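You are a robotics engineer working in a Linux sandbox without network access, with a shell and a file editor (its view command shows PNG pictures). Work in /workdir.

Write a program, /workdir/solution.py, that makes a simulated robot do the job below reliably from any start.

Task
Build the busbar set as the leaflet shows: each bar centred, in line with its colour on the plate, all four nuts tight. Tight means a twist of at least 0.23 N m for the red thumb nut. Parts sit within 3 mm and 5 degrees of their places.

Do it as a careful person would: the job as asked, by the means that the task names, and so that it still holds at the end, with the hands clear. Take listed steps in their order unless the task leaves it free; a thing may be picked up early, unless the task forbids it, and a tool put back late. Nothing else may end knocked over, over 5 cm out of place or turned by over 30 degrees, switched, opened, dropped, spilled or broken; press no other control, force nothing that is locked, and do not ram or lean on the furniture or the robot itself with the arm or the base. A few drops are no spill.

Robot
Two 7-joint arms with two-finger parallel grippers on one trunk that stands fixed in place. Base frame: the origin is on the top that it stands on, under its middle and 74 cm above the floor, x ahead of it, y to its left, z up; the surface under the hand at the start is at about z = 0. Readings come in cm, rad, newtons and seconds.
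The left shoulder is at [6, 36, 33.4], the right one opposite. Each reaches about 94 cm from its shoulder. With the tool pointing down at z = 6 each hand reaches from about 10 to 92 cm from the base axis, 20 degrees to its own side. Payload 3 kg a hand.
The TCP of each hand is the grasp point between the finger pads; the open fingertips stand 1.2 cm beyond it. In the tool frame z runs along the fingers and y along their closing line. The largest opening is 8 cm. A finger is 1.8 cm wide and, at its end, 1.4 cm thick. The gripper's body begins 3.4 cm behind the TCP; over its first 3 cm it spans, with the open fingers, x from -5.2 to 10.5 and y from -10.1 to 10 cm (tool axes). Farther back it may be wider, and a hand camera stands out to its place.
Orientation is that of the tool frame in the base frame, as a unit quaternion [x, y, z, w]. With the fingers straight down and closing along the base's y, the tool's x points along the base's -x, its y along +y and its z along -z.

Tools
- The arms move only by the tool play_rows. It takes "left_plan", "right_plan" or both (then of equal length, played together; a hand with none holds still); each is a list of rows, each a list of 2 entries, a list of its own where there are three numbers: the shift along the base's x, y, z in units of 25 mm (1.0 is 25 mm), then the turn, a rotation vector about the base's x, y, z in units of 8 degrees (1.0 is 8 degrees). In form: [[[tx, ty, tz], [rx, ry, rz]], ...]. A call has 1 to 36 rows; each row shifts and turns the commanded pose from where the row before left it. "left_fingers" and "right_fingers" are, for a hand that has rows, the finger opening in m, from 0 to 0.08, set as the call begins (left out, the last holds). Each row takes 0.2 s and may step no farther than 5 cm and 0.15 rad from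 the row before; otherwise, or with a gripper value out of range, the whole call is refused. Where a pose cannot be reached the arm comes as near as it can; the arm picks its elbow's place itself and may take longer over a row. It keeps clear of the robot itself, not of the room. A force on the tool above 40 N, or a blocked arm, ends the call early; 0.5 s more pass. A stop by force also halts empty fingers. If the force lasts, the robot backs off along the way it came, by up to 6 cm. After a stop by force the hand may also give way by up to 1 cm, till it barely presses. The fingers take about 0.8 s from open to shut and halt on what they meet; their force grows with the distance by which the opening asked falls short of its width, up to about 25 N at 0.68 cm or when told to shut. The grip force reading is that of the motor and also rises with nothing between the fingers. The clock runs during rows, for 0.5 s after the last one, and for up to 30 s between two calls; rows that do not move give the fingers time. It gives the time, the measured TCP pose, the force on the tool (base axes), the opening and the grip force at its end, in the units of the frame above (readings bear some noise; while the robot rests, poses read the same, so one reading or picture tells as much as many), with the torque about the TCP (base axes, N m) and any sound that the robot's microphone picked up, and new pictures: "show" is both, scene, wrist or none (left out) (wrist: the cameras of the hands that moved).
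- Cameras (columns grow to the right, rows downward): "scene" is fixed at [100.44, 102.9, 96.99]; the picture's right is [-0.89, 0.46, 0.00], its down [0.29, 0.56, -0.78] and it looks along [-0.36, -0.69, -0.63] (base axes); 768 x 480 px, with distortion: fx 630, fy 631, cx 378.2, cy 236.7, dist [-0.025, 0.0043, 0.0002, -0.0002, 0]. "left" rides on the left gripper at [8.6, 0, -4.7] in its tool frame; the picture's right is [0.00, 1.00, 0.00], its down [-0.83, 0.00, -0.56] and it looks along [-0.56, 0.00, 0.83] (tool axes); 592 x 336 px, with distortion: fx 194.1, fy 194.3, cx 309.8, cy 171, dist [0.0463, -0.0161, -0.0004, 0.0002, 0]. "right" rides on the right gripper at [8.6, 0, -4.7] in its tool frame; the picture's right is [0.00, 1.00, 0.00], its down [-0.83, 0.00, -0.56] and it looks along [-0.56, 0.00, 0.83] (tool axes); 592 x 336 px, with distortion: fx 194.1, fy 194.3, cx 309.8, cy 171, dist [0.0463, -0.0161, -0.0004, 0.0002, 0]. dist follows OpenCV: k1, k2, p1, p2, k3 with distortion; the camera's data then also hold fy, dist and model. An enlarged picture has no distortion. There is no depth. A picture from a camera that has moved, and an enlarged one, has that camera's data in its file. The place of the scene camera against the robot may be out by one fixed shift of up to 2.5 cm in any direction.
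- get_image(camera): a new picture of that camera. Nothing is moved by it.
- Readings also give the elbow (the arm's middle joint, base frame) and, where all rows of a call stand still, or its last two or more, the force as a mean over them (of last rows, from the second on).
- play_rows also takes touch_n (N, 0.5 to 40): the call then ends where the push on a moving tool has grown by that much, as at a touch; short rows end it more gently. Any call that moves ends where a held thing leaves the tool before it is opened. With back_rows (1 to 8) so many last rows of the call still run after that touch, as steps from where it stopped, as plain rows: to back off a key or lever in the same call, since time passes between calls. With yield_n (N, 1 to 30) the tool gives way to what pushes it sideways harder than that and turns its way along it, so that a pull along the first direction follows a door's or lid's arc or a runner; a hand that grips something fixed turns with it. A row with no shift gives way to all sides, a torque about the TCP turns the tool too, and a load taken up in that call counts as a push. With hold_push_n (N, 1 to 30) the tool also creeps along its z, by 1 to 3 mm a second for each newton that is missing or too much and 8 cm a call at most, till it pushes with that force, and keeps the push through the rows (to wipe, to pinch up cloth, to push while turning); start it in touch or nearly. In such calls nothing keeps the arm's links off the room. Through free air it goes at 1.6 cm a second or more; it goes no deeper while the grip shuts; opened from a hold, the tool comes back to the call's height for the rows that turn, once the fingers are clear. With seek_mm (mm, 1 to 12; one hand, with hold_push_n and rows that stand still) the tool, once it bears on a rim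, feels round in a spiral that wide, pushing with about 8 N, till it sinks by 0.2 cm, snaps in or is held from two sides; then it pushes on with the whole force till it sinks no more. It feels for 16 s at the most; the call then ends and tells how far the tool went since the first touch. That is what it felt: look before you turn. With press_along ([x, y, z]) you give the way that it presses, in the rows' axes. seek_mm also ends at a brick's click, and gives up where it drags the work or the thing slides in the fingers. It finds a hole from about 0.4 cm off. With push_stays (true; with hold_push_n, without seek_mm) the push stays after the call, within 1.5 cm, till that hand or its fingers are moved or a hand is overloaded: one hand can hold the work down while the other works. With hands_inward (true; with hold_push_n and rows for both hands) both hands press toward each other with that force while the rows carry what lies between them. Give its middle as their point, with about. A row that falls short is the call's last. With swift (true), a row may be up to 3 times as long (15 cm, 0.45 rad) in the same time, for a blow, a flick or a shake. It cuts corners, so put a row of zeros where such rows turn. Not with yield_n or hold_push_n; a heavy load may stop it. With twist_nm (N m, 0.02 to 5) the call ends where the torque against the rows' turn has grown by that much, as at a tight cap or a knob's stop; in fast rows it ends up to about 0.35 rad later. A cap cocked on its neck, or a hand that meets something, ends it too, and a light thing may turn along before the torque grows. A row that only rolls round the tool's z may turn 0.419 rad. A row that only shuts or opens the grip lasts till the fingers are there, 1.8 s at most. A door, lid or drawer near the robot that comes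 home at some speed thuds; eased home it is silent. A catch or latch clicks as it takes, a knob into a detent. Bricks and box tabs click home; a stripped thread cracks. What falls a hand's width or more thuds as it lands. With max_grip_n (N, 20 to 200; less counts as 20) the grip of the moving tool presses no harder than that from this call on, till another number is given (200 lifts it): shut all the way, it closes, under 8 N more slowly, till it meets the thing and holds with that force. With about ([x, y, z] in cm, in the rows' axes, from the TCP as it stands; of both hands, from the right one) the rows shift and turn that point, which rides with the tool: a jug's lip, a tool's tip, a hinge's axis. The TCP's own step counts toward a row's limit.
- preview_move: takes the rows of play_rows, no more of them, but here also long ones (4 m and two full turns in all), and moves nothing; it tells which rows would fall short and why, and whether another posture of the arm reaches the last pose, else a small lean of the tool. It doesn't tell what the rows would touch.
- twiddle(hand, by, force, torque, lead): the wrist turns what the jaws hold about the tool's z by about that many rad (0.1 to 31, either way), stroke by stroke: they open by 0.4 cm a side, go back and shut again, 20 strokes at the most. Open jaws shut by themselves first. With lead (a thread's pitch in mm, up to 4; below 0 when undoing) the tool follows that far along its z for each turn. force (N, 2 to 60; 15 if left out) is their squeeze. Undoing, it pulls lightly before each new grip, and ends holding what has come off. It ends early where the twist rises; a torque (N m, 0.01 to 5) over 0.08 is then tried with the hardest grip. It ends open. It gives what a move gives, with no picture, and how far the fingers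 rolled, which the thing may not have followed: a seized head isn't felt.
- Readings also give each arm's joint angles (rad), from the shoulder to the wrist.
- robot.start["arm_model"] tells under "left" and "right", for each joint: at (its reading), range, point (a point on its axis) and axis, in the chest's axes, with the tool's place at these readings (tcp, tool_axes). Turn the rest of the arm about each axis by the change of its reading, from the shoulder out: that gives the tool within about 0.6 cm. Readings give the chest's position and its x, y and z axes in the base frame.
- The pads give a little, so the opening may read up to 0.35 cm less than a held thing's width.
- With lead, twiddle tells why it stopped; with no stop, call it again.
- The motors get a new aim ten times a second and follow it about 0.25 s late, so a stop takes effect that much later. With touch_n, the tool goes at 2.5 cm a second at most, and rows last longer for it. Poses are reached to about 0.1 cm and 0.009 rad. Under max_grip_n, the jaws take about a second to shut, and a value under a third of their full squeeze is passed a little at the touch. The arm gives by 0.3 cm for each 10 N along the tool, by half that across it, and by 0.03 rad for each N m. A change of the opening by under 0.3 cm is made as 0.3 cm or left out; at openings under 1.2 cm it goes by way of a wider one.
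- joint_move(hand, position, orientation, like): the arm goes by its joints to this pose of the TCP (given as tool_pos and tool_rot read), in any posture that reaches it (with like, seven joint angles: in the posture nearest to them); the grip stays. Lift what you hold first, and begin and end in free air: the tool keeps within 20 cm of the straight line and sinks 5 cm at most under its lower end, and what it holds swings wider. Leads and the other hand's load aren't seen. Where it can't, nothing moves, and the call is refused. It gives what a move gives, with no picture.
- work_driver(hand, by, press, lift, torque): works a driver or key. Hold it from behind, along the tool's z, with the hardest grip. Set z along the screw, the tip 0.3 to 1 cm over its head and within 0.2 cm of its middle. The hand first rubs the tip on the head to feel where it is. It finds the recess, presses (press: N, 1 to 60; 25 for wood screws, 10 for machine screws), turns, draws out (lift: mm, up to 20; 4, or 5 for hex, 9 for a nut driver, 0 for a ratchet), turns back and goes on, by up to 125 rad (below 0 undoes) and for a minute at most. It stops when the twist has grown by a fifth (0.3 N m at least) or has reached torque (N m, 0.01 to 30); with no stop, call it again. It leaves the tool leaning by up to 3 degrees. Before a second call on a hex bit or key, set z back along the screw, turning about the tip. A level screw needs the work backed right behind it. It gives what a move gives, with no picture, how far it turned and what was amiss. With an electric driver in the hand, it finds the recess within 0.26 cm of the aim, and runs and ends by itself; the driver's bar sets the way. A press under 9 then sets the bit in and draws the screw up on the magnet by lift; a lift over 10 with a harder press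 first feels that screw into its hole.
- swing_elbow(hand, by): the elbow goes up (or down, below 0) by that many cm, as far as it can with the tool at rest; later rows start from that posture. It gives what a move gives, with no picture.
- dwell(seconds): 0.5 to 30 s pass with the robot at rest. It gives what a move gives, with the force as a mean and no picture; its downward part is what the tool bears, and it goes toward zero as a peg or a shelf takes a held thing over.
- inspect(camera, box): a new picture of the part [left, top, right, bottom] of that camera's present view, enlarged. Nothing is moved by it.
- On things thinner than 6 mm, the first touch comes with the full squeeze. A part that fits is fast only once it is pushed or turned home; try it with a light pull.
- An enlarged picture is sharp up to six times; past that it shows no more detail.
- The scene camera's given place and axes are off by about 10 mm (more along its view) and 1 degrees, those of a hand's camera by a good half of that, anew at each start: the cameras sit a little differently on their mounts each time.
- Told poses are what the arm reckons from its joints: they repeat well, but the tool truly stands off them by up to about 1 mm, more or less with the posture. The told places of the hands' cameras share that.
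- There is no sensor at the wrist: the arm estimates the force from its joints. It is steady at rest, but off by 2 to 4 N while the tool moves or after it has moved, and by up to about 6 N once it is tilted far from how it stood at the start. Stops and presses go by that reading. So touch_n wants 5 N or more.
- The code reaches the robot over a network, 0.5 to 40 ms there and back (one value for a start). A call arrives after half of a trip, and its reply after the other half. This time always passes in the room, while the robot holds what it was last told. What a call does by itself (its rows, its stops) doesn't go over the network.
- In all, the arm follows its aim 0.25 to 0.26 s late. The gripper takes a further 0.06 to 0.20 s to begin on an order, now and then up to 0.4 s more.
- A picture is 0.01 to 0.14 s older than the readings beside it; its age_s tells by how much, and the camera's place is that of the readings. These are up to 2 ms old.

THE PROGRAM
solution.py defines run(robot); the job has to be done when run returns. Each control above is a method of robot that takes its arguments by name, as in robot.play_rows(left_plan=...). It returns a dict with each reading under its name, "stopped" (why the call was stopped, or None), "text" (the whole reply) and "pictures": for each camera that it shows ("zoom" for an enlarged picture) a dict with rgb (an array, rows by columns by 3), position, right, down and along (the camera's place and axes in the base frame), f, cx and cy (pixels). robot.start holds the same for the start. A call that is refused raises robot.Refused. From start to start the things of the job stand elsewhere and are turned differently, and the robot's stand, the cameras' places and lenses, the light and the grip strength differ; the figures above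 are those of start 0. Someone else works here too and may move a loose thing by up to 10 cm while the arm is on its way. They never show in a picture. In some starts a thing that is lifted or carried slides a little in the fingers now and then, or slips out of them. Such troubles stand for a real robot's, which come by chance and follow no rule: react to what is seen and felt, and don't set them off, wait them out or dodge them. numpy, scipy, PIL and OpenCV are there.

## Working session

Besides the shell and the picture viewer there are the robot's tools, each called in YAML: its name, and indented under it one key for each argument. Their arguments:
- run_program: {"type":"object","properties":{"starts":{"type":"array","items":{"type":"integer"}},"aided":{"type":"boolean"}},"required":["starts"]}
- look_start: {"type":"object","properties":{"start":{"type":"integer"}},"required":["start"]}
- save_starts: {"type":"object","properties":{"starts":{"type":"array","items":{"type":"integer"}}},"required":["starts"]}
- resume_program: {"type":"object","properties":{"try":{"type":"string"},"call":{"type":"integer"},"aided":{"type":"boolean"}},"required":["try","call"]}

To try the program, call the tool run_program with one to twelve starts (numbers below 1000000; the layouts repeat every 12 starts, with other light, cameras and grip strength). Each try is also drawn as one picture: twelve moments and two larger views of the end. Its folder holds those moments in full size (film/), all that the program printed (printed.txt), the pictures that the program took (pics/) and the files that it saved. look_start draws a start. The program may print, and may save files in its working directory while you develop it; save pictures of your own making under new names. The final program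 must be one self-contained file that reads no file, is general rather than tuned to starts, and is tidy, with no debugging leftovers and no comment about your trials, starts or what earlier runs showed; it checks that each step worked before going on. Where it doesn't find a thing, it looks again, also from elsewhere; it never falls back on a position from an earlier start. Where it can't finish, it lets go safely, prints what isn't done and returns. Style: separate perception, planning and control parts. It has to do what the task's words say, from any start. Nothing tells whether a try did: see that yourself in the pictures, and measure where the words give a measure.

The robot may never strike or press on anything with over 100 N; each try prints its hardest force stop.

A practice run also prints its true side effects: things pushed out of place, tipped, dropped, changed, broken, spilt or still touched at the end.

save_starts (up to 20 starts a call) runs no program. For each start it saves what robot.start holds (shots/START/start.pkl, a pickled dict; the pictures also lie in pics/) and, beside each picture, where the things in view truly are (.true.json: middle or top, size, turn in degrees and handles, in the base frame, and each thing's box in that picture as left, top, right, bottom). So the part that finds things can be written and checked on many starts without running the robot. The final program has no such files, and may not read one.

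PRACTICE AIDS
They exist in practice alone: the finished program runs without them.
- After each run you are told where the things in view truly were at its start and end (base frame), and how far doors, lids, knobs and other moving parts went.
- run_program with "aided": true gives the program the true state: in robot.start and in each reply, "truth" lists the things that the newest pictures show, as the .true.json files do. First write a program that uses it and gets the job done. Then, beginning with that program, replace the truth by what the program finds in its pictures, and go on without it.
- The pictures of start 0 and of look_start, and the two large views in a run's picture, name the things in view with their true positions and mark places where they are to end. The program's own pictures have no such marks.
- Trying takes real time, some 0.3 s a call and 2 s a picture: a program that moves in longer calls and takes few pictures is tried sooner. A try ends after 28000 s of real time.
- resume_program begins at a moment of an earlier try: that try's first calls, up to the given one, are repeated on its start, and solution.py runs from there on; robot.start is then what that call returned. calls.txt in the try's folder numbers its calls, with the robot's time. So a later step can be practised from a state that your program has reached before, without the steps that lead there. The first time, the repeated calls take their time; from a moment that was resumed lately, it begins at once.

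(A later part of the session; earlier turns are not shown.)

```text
    view 11 left f185 noise 1.4
CAL (45.52,-5.65,1.21|-5.33,0.10,0.40) q0.92 c0.90 s0.97 e[0.01 0.01 0.02]
MOUNT [ 0.39 -0.29 -0.34  0.07  0.35  0.41] (46.05,-6.13,1.30|-5.54,0.01,-0.05) 0.5253424018323208
    t47.0 l (45.43,-6.19,23.38|-170.75,-14.88,0.07) w7.99 F[-0.9  0.4 -0.7]  
    view 12 left f185 noise 1.5
    t52.4 l (60.05,10.05,20.89|0.10,22.15,-0.10) w7.99 F[-2.1 -0.8  1.1]  
    view 13 left f185 noise 1.5
FOUND support (61.38,-6.10,-0.04|87.68,-0.11,0.05) q0.94 c0.89 s1.00 e[0.04 0.03 0.07] 0.94
FOUND support (66.22,-9.64,-0.05|85.56,-0.08,-0.08) q0.93 c0.79 s1.00 e[0.05 0.04 0.07] 0.93
FOUND nut (68.96,6.19,-0.01|0.00,0.02,0.00) q0.60 c1.00 s1.00 e[0.08 0.05 0.1 ] 0.6
FOUND nut (62.40,7.41,-0.01|-0.00,0.01,0.00) q0.52 c1.00 s1.00 e[0.06 0.05 0.1 ] 0.52
FOUND nut (66.06,-18.08,-0.01|0.00,0.00,0.02) q0.50 c0.83 s1.00 e[0.06 0.11 0.1 ] 0.5
FOUND nut (67.29,-2.62,-0.01|0.00,0.00,0.01) q0.48 c1.00 s1.00 e[0.07 0.07 0.1 ] 0.48
FOUND nut (60.58,-9.20,0.00|0.00,0.00,-0.00) q0.47 c0.79 s1.00 e[0.06 0.09 0.1 ] 0.47
FOUND nut (61.97,1.05,-0.01|0.00,0.00,0.01) q0.47 c1.00 s1.00 e[0.05 0.06 0.1 ] 0.47
FOUND nut (60.80,-4.07,0.00|-0.00,-0.00,-0.00) q0.45 c0.81 s1.00 e[0.05 0.08 0.1 ] 0.45
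    t55.4 l (45.96,27.93,21.03|-0.02,22.01,-0.12) w7.99 F[ 0.4 -2.1  1. ]  
    view 14 left f185 noise 1.1
FOUND clamp (39.94,27.14,-0.01|70.79,-0.00,-0.00) q1.00 c1.00 s1.00 e[0.02 0.02 0.06] 1.0
FOUND clamp (46.80,22.99,-0.03|87.57,-0.02,0.07) q0.96 c1.00 s1.00 e[0.02 0.02 0.06] 0.96
FOUND clamp (45.02,9.12,0.05|174.03,-0.01,-0.11) q0.73 c0.92 s1.00 e[0.03 0.05 0.06] 0.73
FOUND clamp (24.28,2.28,-0.01|85.16,-0.02,-0.01) q0.64 c0.92 s0.72 e[0.08 0.04 0.09] 0.64
FOUND clamp (65.84,33.09,-0.06|174.03,-0.25,0.02) q0.55 c0.91 s1.00 e[0.08 0.03 0.08] 0.55
FOUND shroud (65.08,24.77,0.01|84.04,-0.01,0.07) q0.97 c1.00 s0.99 e[0.03 0.07 0.07] 0.97

start 8: the program ran to its end; ended at 57 s after 32 calls; force stops 0; side effects: none; picture: runs/008_start8/film.png
truly, at the start (base frame, cm): brown support middle [65.1, -8.8, 1.3], turned 176.0 degrees; grey clamp middle [47.6, 29.2, 1.0], turned 164.0 degrees; brown support middle [60.2, -7.1, 1.3], turned 174.0 degrees; grey clamp middle [39.7, 27.5, 1.0], turned 168.0 degrees; red busbar middle [55.3, -43.1, 1.8], turned 89.0 degrees; yellow busbar middle [63.7, -43.3, 1.8], turned 89.0 degrees; blue busbar middle [51.1, -43.0, 1.8], turned 89.0 degrees; black busbar middle [59.5, -43.2, 1.8], turned 89.0 degrees; phase barrier middle [46.9, -42.9, 3.1], turned 89.0 degrees; phase barrier middle [42.7, -42.8, 3.1], turned 89.0 degrees; phase barrier middle [38.5, -42.7, 3.1], turned 89.0 degrees; clear shroud middle [61.9, 23.3, 1.2], turned 85.0 degrees; red thumb nut middle [63.6, -24.5, 0.8], turned 109.0 degrees; red thumb nut middle [59.0, -20.7, 0.8], turned 85.0 degrees; red thumb nut middle [67.1, 5.1, 0.8], turned 64.0 degrees; red thumb nut middle [61.0, 5.4, 0.8], turned 84.0 degrees
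truly, at the end (base frame, cm): brown support middle [65.1, -8.8, 1.3], turned 176.0 degrees; grey clamp middle [47.6, 29.2, 1.0], turned 164.0 degrees; brown support middle [60.2, -7.1, 1.3], turned 174.0 degrees; grey clamp middle [39.7, 27.5, 1.0], turned 168.0 degrees; red busbar middle [55.3, -43.1, 1.8], turned 89.0 degrees; yellow busbar middle [63.7, -43.3, 1.8], turned 89.0 degrees; blue busbar middle [51.1, -43.0, 1.8], turned 89.0 degrees; black busbar middle [59.5, -43.2, 1.8], turned 89.0 degrees; phase barrier middle [46.9, -42.9, 3.1], turned 89.0 degrees; phase barrier middle [42.7, -42.8, 3.1], turned 89.0 degrees; phase barrier middle [38.5, -42.7, 3.1], turned 89.0 degrees; clear shroud middle [61.9, 23.3, 1.2], turned 85.0 degrees; red thumb nut middle [63.6, -24.5, 0.8], turned 109.0 degrees; red thumb nut middle [59.0, -20.7, 0.8], turned 85.0 degrees; red thumb nut middle [67.1, 5.1, 0.8], turned 64.0 degrees; red thumb nut middle [61.0, 5.4, 0.8], turned 84.0 degrees
04,-48.00,29.95|45.03,0.09,-0.21) w8.00 F[1.5 1.2 1.7]  
    t37.9 l (44.67,-13.42,18.30|-4.93,0.22,-0.24) w8.00 F[-0.2 -2.5 -0.2]  
    view 8 left f185 noise 1.1
CAL (44.51,-5.18,2.05|-4.22,0.20,-0.17) q0.90 c0.89 s0.98 e[0.01 0.01 0.02]
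('red', 'yellow', 'blue', 'black') [0.99 0.98 1.03]
    t39.9 l (46.00,2.50,18.26|-5.04,-0.34,0.13) w8.00 F[ 2.8 -2.9 -1.6]  
    view 9 left f185 noise 1.1
CAL (44.64,-5.13,2.05|-4.16,0.19,-0.12) q0.87 c0.74 s0.93 e[0.01 0.01 0.02]
    t43.5 l (45.58,-3.51,18.35|-94.78,0.25,0.07) w8.00 F[ 0.8  1.2 -0.2]  
    view 10 left f185 noise 1.1
CAL (45.93,-4.97,1.99|-4.18,0.14,0.13) q0.94 c0.80 s0.81 e[0.01 0.01 0.02]
    t46.6 l (45.33,-5.42,18.29|-170.24,-0.22,-0.13) w8.00 F[-1.1  0.7  0. ]  
    view 11 left f185 noise 1.0
CAL (46.26,-6.11,2.03|-4.14,-0.26,0.19) q0.91 c0.89 s0.96 e[0.01 0.01 0.01]
MOUNT [-0.5   0.18  1.05 -0.22 -0.13  0.43] (45.35,-5.74,1.30|-4.61,-0.02,-0.02) 0.5958950532931584
    t48.3 l (45.31,-5.54,23.31|-169.71,-14.77,0.05) w8.00 F[ 0.4 -0.3 -1.6]  
    view 12 left f185 noise 1.2
    t53.7 l (60.01,10.04,20.99|0.24,21.79,0.05) w8.00 F[-0.8 -3.6 -0.6]  
    view 13 left f185 noise 1.4
FOUND support (65.13,-8.78,-0.04|85.84,-0.01,-0.08) q0.94 c0.83 s1.00 e[0.05 0.03 0.07] 0.94
FOUND support (60.23,-7.11,-0.00|83.66,-0.02,0.08) q0.94 c0.69 s1.00 e[0.04 0.02 0.06] 0.92
FOUND nut (58.76,-19.54,0.00|0.00,0.01,-0.00) q0.62 c0.75 s1.00 e[0.05 0.12 0.1 ] 0.62
FOUND nut (60.92,5.42,-0.01|0.00,0.01,0.00) q0.62 c1.00 s1.00 e[0.05 0.05 0.1 ] 0.62
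FOUND nut (67.08,5.15,-0.01|0.00,0.01,0.00) q0.53 c1.00 s1.00 e[0.07 0.05 0.1 ] 0.53
FOUND nut (66.11,-1.71,-0.01|0.00,0.00,0.01) q0.49 c1.00 s1.00 e[0.06 0.06 0.1 ] 0.49
FOUND nut (61.33,-0.02,-0.01|0.00,0.00,0.01) q0.46 c1.00 s1.00 e[0.05 0.06 0.1 ] 0.46
FOUND nut (59.62,-6.63,0.00|0.00,0.00,0.00) q0.45 c0.73 s1.00 e[0.05 0.08 0.1 ] 0.45
    t56.8 l (46.00,27.94,21.04|-0.34,22.26,0.05) w8.00 F[ 0.4 -2.9 -0.6]  
    view 14 left f185 noise 0.9
FOUND clamp (39.68,27.50,-0.01|77.77,-0.00,-0.00) q1.00 c1.00 s1.00 e[0.02 0.02 0.05] 1.0
FOUND clamp (47.54,29.21,-0.01|73.94,0.02,0.10) q0.97 c1.00 s1.00 e[0.02 0.02 0.06] 0.97
FOUND clamp (44.24,9.43,0.07|174.96,0.06,-0.07) q0.64 c0.92 s1.00 e[0.03 0.04 0.06] 0.64
FOUND clamp (28.91,4.08,-0.04|89.44,-0.15,0.07) q0.60 c0.93 s1.00 e[0.07 0.03 0.08] 0.6
FOUND clamp (60.71,31.79,0.10|175.11,0.24,-0.02) q0.44 c0.78 s1.00 e[0.06 0.03 0.08] 0.44
FOUND shroud (61.93,23.31,0.04|85.23,-0.01,-0.05) q0.98 c1.00 s0.98 e[0.03 0.06 0.07] 0.98

start 9: the program ran to its end; ended at 57 s after 32 calls; force stops 0; side effects: none; picture: runs/008_start9/film.png
truly, at the start (base frame, cm): brown support middle [65.5, -10.9, 1.3], turned 175.0 degrees; grey clamp middle [47.0, 19.0, 1.0], turned 177.0 degrees; brown support middle [59.7, -11.2, 1.3], turned 174.0 degrees; grey clamp middle [36.0, 23.1, 1.0], turned 176.0 degrees; red busbar middle [43.1, -44.6, 1.8], turned 63.0 degrees; yellow busbar middle [50.6, -48.5, 1.8], turned 63.0 degrees; blue busbar middle [39.4, -42.7, 1.8], turned 63.0 degrees; black busbar middle [46.8, -46.6, 1.8], turned 63.0 degrees; phase barrier middle [35.7, -40.8, 3.1], turned 63.0 degrees; phase barrier middle [31.9, -38.8, 3.1], turned 63.0 degrees; phase barrier middle [28.2, -36.9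, 3.1], turned 63.0 degrees; clear shroud middle [62.0, 23.3, 1.2], turned 86.0 degrees; red thumb nut middle [54.5, -28.8, 0.8], turned 56.0 degrees; red thumb nut middle [57.6, -23.5, 0.8], turned 91.0 degrees; red thumb nut middle [65.2, 5.9, 0.8], turned 80.0 degrees; red thumb nut middle [59.7, 1.9, 0.8], turned 83.0 degrees
truly, at the end (base frame, cm): brown support middle [65.5, -10.9, 1.3], turned 175.0 degrees; grey clamp middle [47.0, 19.0, 1.0], turned 177.0 degrees; brown support middle [59.7, -11.2, 1.3], turned 174.0 degrees; grey clamp middle [36.0, 23.1, 1.0], turned 176.0 degrees; red busbar middle [43.1, -44.6, 1.8], turned 63.0 degrees; yellow busbar middle [50.6, -48.5, 1.8], turned 63.0 degrees; blue busbar middle [39.4, -42.7, 1.8], turned 63.0 degrees; black busbar middle [46.8, -46.6, 1.8], turned 63.0 degrees; phase barrier middle [35.7, -40.8, 3.1], turned 63.0 degrees; phase barrier middle [31.9, -38.8, 3.1], turned 63.0 degrees; phase barrier middle [28.2, -36.9, 3.1], turned 63.0 degrees; clear shroud middle [62.0, 23.3, 1.2], turned 86.0 degrees; red thumb nut middle [54.5, -28.8, 0.8], turned 56.0 degrees; red thumb nut middle [57.6, -23.5, 0.8], turned 91.0 degrees; red thumb nut middle [65.2, 5.9, 0.8], turned 80.0 degrees; red thumb nut middle [59.7, 1.9, 0.8], turned 83.0 degrees
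6.42,0.13,0.34) w7.99 F[1.5 1.3 0. ]  
    view 8 left f185 noise 1.5
CAL (42.94,-7.66,1.21|-7.14,0.36,0.49) q0.92 c0.86 s0.94 e[0.01 0.01 0.02]
('red', 'yellow', 'blue', 'black') [1.01 0.98 1.01]
    t40.3 l (43.59,0.42,18.32|-6.42,-0.35,-0.10) w7.99 F[ 0.  -1.3 -0.8]  
    view 9 left f185 noise 1.2
CAL (42.79,-7.59,1.06|-7.06,0.28,0.54) q0.90 c0.88 s0.94 e[0.01 0.01 0.02]
    t43.9 l (42.92,-5.62,18.26|-96.32,0.23,-0.26) w7.99 F[ 1.1  0.8 -0.7]  
    view 10 left f185 noise 1.4
CAL (42.98,-8.03,1.11|-7.09,-0.55,0.32) q0.91 c0.92 s0.87 e[0.01 0.01 0.02]
    t47.1 l (42.65,-7.58,18.33|-171.40,-0.03,0.34) w7.99 F[0.8 1.5 0.8]  
    view 11 left f185 noise 1.2
CAL (42.72,-8.20,1.14|-6.96,-0.65,-0.55) q0.85 c0.90 s0.97 e[0.01 0.01 0.02]
MOUNT [-0.15 -0.13 -0.22 -0.38 -0.14 -0.79] (42.75,-7.91,1.30|-6.49,-0.05,-0.06) 0.4909806748714001
    t48.7 l (42.72,-7.58,23.35|-171.33,-14.98,0.02) w7.99 F[ 0.4  0.8 -2.2]  
    view 12 left f185 noise 1.3
    t54.1 l (59.95,9.98,20.98|0.36,21.68,0.07) w7.99 F[ 0.   0.6 -0.7]  
    view 13 left f185 noise 1.6
FOUND support (59.70,-11.22,-0.03|84.13,-0.08,0.05) q0.96 c0.99 s1.00 e[0.05 0.03 0.07] 0.96
FOUND support (65.54,-10.89,-0.02|85.48,-0.10,-0.01) q0.91 c0.91 s1.00 e[0.05 0.04 0.07] 0.91
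FOUND nut (65.37,-19.39,-0.01|0.00,0.00,0.02) q0.59 c1.00 s1.00 e[0.06 0.12 0.1 ] 0.59
FOUND nut (59.75,1.94,-0.01|0.00,0.00,0.00) q0.58 c1.00 s1.00 e[0.05 0.05 0.1 ] 0.58
FOUND nut (59.13,-19.69,-0.01|-0.00,-0.00,0.02) q0.57 c1.00 s1.00 e[0.05 0.12 0.1 ] 0.57
FOUND nut (65.23,5.92,-0.01|-0.00,0.01,0.00) q0.53 c1.00 s1.00 e[0.06 0.05 0.1 ] 0.53
FOUND nut (66.60,-3.90,-0.01|0.00,0.00,0.01) q0.48 c1.00 s1.00 e[0.07 0.07 0.1 ] 0.48
FOUND nut (60.72,-4.26,-0.01|-0.00,0.00,0.01) q0.47 c1.00 s1.00 e[0.05 0.07 0.1 ] 0.47
FOUND nut (58.50,-16.28,0.00|-0.00,0.00,-0.00) q0.47 c0.92 s1.00 e[0.05 0.11 0.1 ] 0.47
    t57.2 l (45.97,28.08,20.97|-0.27,22.26,-0.17) w7.99 F[ 0.1 -0.7 -0.4]  
    view 14 left f185 noise 1.2
FOUND clamp (36.05,23.11,-0.01|86.41,-0.05,0.03) q1.00 c1.00 s1.00 e[0.02 0.02 0.06] 1.0
FOUND clamp (46.99,18.90,-0.02|86.86,-0.05,0.07) q0.92 c1.00 s1.00 e[0.03 0.02 0.06] 0.92
FOUND clamp (62.66,31.76,0.01|174.93,0.01,-0.05) q0.56 c0.89 s1.00 e[0.07 0.03 0.08] 0.56
FOUND clamp (35.40,-0.10,0.02|83.69,-0.01,0.00) q0.48 c1.00 s1.00 e[0.08 0.02 0.08] 0.48
FOUND clamp (52.37,-0.59,0.01|93.06,0.04,0.03) q0.42 c0.89 s1.00 e[0.09 0.04 0.08] 0.42
FOUND shroud (62.03,23.27,0.05|85.55,-0.00,-0.07) q0.97 c1.00 s0.98 e[0.04 0.06 0.07] 0.97

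start 10: the program ran to its end; ended at 56 s after 32 calls; force stops 0; side effects: none; picture: runs/008_start10/film.png
truly, at the start (base frame, cm): brown support middle [63.3, -10.6, 1.3], turned 169.0 degrees; grey clamp middle [48.0, 25.7, 1.0], turned 168.0 degrees; brown support middle [57.4, -9.4, 1.3], turned 169.0 degrees; grey clamp middle [37.9, 23.7, 1.0], turned 172.0 degrees; red busbar middle [40.6, -41.1, 1.8], turned 66.0 degrees; yellow busbar middle [48.3, -44.6, 1.8], turned 66.0 degrees; blue busbar middle [36.8, -39.4, 1.8], turned 66.0 degrees; black busbar middle [44.4, -42.9, 1.8], turned 66.0 degrees; phase barrier middle [33.0, -37.6, 3.1], turned 66.0 degrees; phase barrier middle [29.1, -35.9, 3.1], turned 66.0 degrees; phase barrier middle [25.3, -34.1, 3.1], turned 66.0 degrees; clear shroud middle [60.1, 18.6, 1.2], turned 79.0 degrees; red thumb nut middle [58.8, -26.3, 0.8], turned 77.0 degrees; red thumb nut middle [54.4, -23.9, 0.8], turned 82.0 degrees; red thumb nut middle [65.3, 2.4, 0.8], turned 87.0 degrees; red thumb nut middle [58.3, 3.1, 0.8], turned 79.0 degrees
truly, at the end (base frame, cm): brown support middle [63.3, -10.6, 1.3], turned 169.0 degrees; grey clamp middle [48.0, 25.7, 1.0], turned 168.0 degrees; brown support middle [57.4, -9.4, 1.3], turned 169.0 degrees; grey clamp middle [37.9, 23.7, 1.0], turned 172.0 degrees; red busbar middle [40.6, -41.1, 1.8], turned 66.0 degrees; yellow busbar middle [48.3, -44.6, 1.8], turned 66.0 degrees; blue busbar middle [36.8, -39.4, 1.8], turned 66.0 degrees; black busbar middle [44.4, -42.9, 1.8], turned 66.0 degrees; phase barrier middle [33.0, -37.6, 3.1], turned 66.0 degrees; phase barrier middle [29.1, -35.9, 3.1], turned 66.0 degrees; phase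 barrier middle [25.3, -34.1, 3.1], turned 66.0 degrees; clear shroud middle [60.1, 18.6, 1.2], turned 79.0 degrees; red thumb nut middle [58.8, -26.3, 0.8], turned 77.0 degrees; red thumb nut middle [54.4, -23.9, 0.8], turned 82.0 degrees; red thumb nut middle [65.3, 2.4, 0.8], turned 87.0 degrees; red thumb nut middle [58.3, 3.1, 0.8], turned 79.0 degrees
black') [0.95 0.98 1.08]
    t39.5 l (42.98,0.40,18.35|-8.38,-0.11,0.12) w8.00 F[-1.2  0.7  0.3]  
    view 9 left f185 noise 1.3
CAL (42.20,-7.73,0.50|-8.37,0.23,0.03) q0.88 c0.86 s0.94 e[0.01 0.01 0.02]
    t43.1 l (41.96,-5.62,18.30|-98.44,0.14,-0.34) w8.00 F[ 1.8  0.7 -0.6]  
    view 10 left f185 noise 1.5
CAL (42.10,-8.40,0.50|-8.40,0.15,0.24) q0.94 c0.84 s0.89 e[0.01 0.01 0.02]
    t46.2 l (41.80,-7.58,18.29|-173.23,-0.24,0.10) w8.00 F[-1.4 -1.3 -0.8]  
    view 11 left f185 noise 1.3
CAL (41.54,-8.40,0.55|-8.36,-0.39,0.14) q0.94 c0.89 s0.98 e[0.01 0.01 0.02]
MOUNT [-0.33  0.05 -0.86 -0.3  -0.02  0.08] (41.82,-8.03,1.30|-8.46,-0.01,0.02) 0.5352779878828509
    t47.9 l (41.68,-7.49,23.26|-173.40,-14.85,-0.05) w8.00 F[ 0.5 -0.1 -0.6]  
    view 12 left f185 noise 1.4
    t53.4 l (60.00,10.01,20.92|0.07,21.90,0.36) w8.00 F[-0.7  1.8  1.7]  
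    view 13 left f185 noise 1.4
FOUND support (63.29,-10.57,-0.02|78.71,-0.08,0.03) q0.94 c0.81 s1.00 e[0.05 0.04 0.07] 0.94
FOUND support (57.41,-9.40,-0.02|79.17,-0.09,0.08) q0.93 c0.72 s1.00 e[0.05 0.02 0.07] 0.93
FOUND nut (65.16,-3.68,-0.00|0.00,0.00,0.01) q0.70 c1.00 s1.00 e[0.06 0.06 0.1 ] 0.7
FOUND nut (65.27,2.42,-0.01|0.00,0.01,0.01) q0.60 c1.00 s1.00 e[0.06 0.05 0.1 ] 0.6
FOUND nut (58.24,3.16,-0.01|0.00,0.00,0.00) q0.58 c1.00 s1.00 e[0.05 0.05 0.1 ] 0.58
FOUND nut (59.01,-2.47,-0.01|0.00,-0.00,0.01) q0.56 c1.00 s1.00 e[0.04 0.06 0.1 ] 0.56
FOUND nut (62.47,-11.92,0.00|0.00,-0.00,-0.00) q0.47 c0.96 s1.00 e[0.06 0.09 0.1 ] 0.47
FOUND nut (57.51,-5.41,0.00|0.00,-0.00,-0.00) q0.46 c0.84 s1.00 e[0.05 0.07 0.1 ] 0.46
FOUND nut (63.16,-8.44,0.00|0.00,-0.00,0.00) q0.44 c0.97 s1.00 e[0.06 0.08 0.1 ] 0.44
FOUND nut (56.37,-10.70,0.00|0.00,-0.00,-0.01) q0.43 c0.69 s1.00 e[0.05 0.09 0.1 ] 0.42
    t56.5 l (46.03,28.04,21.07|-0.17,22.01,-0.27) w8.00 F[-0.6 -0.6 -0.2]  
    view 14 left f185 noise 1.2
FOUND clamp (37.92,23.72,-0.05|81.61,-0.02,-0.00) q1.00 c1.00 s1.00 e[0.02 0.02 0.06] 1.0
FOUND clamp (47.95,25.75,-0.04|78.19,-0.00,0.03) q0.98 c1.00 s1.00 e[0.02 0.02 0.06] 0.98
FOUND clamp (27.94,11.22,0.03|85.38,0.18,-0.15) q0.61 c0.98 s1.00 e[0.05 0.03 0.07] 0.61
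FOUND clamp (46.39,6.54,0.08|172.04,0.10,0.07) q0.56 c0.91 s1.00 e[0.04 0.06 0.08] 0.56
FOUND clamp (59.46,27.47,-0.08|169.52,-0.23,-0.00) q0.54 c0.80 s1.00 e[0.05 0.03 0.08] 0.54
FOUND clamp (34.74,0.09,-0.02|81.45,-0.09,0.00) q0.36 c1.00 s1.00 e[0.08 0.02 0.08] 0.36
FOUND shroud (60.14,18.59,0.01|79.02,-0.01,0.00) q0.97 c1.00 s0.84 e[0.04 0.05 0.07] 0.97

start 11: the program ran to its end; ended at 57 s after 32 calls; force stops 0; side effects: none; picture: runs/008_start11/film.png
truly, at the start (base frame, cm): brown support middle [67.4, 1.9, 1.3], turned -171.0 degrees; grey clamp middle [42.7, 25.8, 1.0], turned -179.0 degrees; brown support middle [61.5, 1.5, 1.3], turned -172.0 degrees; grey clamp middle [30.5, 28.1, 1.0], turned 155.0 degrees; red busbar middle [53.4, -34.7, 1.8], turned 97.0 degrees; yellow busbar middle [61.8, -33.6, 1.8], turned 97.0 degrees; blue busbar middle [49.3, -35.2, 1.8], turned 97.0 degrees; black busbar middle [57.6, -34.1, 1.8], turned 97.0 degrees; phase barrier middle [45.1, -35.8, 3.1], turned 97.0 degrees; phase barrier middle [41.0, -36.3, 3.1], turned 97.0 degrees; phase barrier middle [36.8, -36.8, 3.1], turned 97.0 degrees; clear shroud middle [57.3, 31.2, 1.2], turned 97.0 degrees; red thumb nut middle [66.3, -19.7, 0.8], turned 61.0 degrees; red thumb nut middle [66.7, -13.1, 0.8], turned 75.0 degrees; red thumb nut middle [65.5, 16.2, 0.8], turned 95.0 degrees; red thumb nut middle [60.3, 16.3, 0.8], turned 88.0 degrees
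truly, at the end (base frame, cm): brown support middle [67.4, 1.9, 1.3], turned -171.0 degrees; grey clamp middle [42.7, 25.8, 1.0], turned -179.0 degrees; brown support middle [61.5, 1.5, 1.3], turned -172.0 degrees; grey clamp middle [30.5, 28.1, 1.0], turned 155.0 degrees; red busbar middle [53.4, -34.7, 1.8], turned 97.0 degrees; yellow busbar middle [61.8, -33.6, 1.8], turned 97.0 degrees; blue busbar middle [49.3, -35.2, 1.8], turned 97.0 degrees; black busbar middle [57.6, -34.1, 1.8], turned 97.0 degrees; phase barrier middle [45.1, -35.8, 3.1], turned 97.0 degrees; phase barrier middle [41.0, -36.3, 3.1], turned 97.0 degrees; phase barrier middle [36.8, -36.8, 3.1], turned 97.0 degrees; clear shroud middle [57.3, 31.2, 1.2], turned 97.0 degrees; red thumb nut middle [66.3, -19.7, 0.8], turned 61.0 degrees; red thumb nut middle [66.7, -13.1, 0.8], turned 75.0 degrees; red thumb nut middle [65.5, 16.2, 0.8], turned 95.0 degrees; red thumb nut middle [60.3, 16.3, 0.8], turned 88.0 degrees
.8 r (45.05,-48.03,29.96|45.28,0.11,0.04) w8.01 F[-0.4 -0.5  0.2]  
    t37.7 l (47.01,-9.38,18.22|3.90,0.35,-0.10) w8.01 F[-0.1  1.2  1. ]  
    view 8 left f185 noise 1.2
CAL (46.47,-2.22,1.38|3.41,-0.80,0.19) q0.92 c0.86 s0.94 e[0.01 0.01 0.02]
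('red', 'yellow', 'blue', 'black') [0.91 0.99 1.13]
    t39.9 l (45.97,6.60,18.30|3.90,-0.12,0.11) w8.01 F[-1.2  0.9  0. ]  
    view 9 left f185 noise 1.2
CAL (46.44,-2.12,1.26|3.47,-0.93,0.26) q0.85 c0.89 s0.94 e[0.01 0.01 0.02]
    t43.5 l (46.39,0.59,18.31|-86.19,0.08,-0.08) w8.01 F[-0.8  1.4  1. ]  
    view 10 left f185 noise 1.5
CAL (45.60,-1.37,1.29|3.43,0.13,-0.71) q0.86 c0.94 s0.85 e[0.01 0.01 0.02]
    t46.7 l (46.53,-1.38,18.33|-161.25,-0.15,0.21) w8.01 F[-0.1  0.7  0.8]  
    view 11 left f185 noise 1.3
CAL (46.22,-0.56,1.35|3.47,0.77,-0.22) q0.84 c0.90 s0.97 e[0.01 0.01 0.02]
MOUNT [ 0.85  0.35  0.11  0.83 -0.04 -0.14] (46.44,-1.35,1.30|3.54,0.02,0.09) 0.900227757756504
    t48.4 l (46.42,-1.36,23.26|-161.22,-14.61,0.27) w8.01 F[-0.4  0.3 -1. ]  
    view 12 left f185 noise 1.5
    t53.6 l (60.03,10.01,21.01|-0.12,22.01,-0.02) w8.01 F[-0.5 -0.9  0.4]  
    view 13 left f185 noise 1.4
FOUND support (67.28,1.94,-0.06|98.60,-0.03,-0.13) q0.85 c0.86 s0.79 e[0.04 0.04 0.08] 0.85
FOUND support (61.37,1.61,-0.02|97.45,-0.06,-0.03) q0.77 c1.00 s1.00 e[0.03 0.02 0.07] 0.77
FOUND nut (66.14,-19.43,-0.01|0.00,0.01,0.04) q0.56 c1.00 s1.00 e[0.07 0.12 0.1 ] 0.56
FOUND nut (60.12,16.24,-0.01|-0.00,0.00,-0.00) q0.50 c1.00 s1.00 e[0.05 0.05 0.1 ] 0.5
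FOUND nut (65.28,16.20,-0.01|-0.00,0.01,-0.01) q0.48 c1.00 s1.00 e[0.06 0.05 0.1 ] 0.48
FOUND nut (60.63,8.92,-0.01|-0.00,0.00,0.00) q0.48 c1.00 s1.00 e[0.06 0.05 0.1 ] 0.48
FOUND nut (62.66,-6.45,-0.01|-0.00,0.00,0.01) q0.47 c1.00 s1.00 e[0.06 0.08 0.1 ] 0.47
FOUND nut (66.51,-12.92,-0.01|0.00,0.01,0.02) q0.47 c1.00 s1.00 e[0.07 0.1  0.1 ] 0.47
FOUND nut (66.57,9.30,-0.01|-0.00,0.00,0.00) q0.37 c1.00 s1.00 e[0.07 0.05 0.1 ] 0.37
    t56.7 l (46.00,27.98,21.03|-0.12,21.90,-0.02) w8.01 F[ 0.4 -0.4  1. ]  
    view 14 left f185 noise 1.1
FOUND clamp (42.67,25.80,0.03|90.85,0.01,-0.01) q0.81 c1.00 s1.00 e[0.03 0.02 0.06] 0.81
FOUND clamp (30.53,28.16,0.03|64.88,0.01,0.07) q0.69 c1.00 s1.00 e[0.02 0.02 0.06] 0.69
FOUND clamp (29.65,6.23,0.03|88.44,0.03,-0.19) q0.48 c0.96 s1.00 e[0.06 0.03 0.08] 0.48
FOUND clamp (36.40,5.88,0.05|93.20,0.12,0.00) q0.46 c0.99 s1.00 e[0.07 0.03 0.08] 0.46
FOUND shroud (57.25,31.18,0.01|96.95,0.01,0.08) q0.97 c0.99 s0.97 e[0.03 0.04 0.07] 0.97
```

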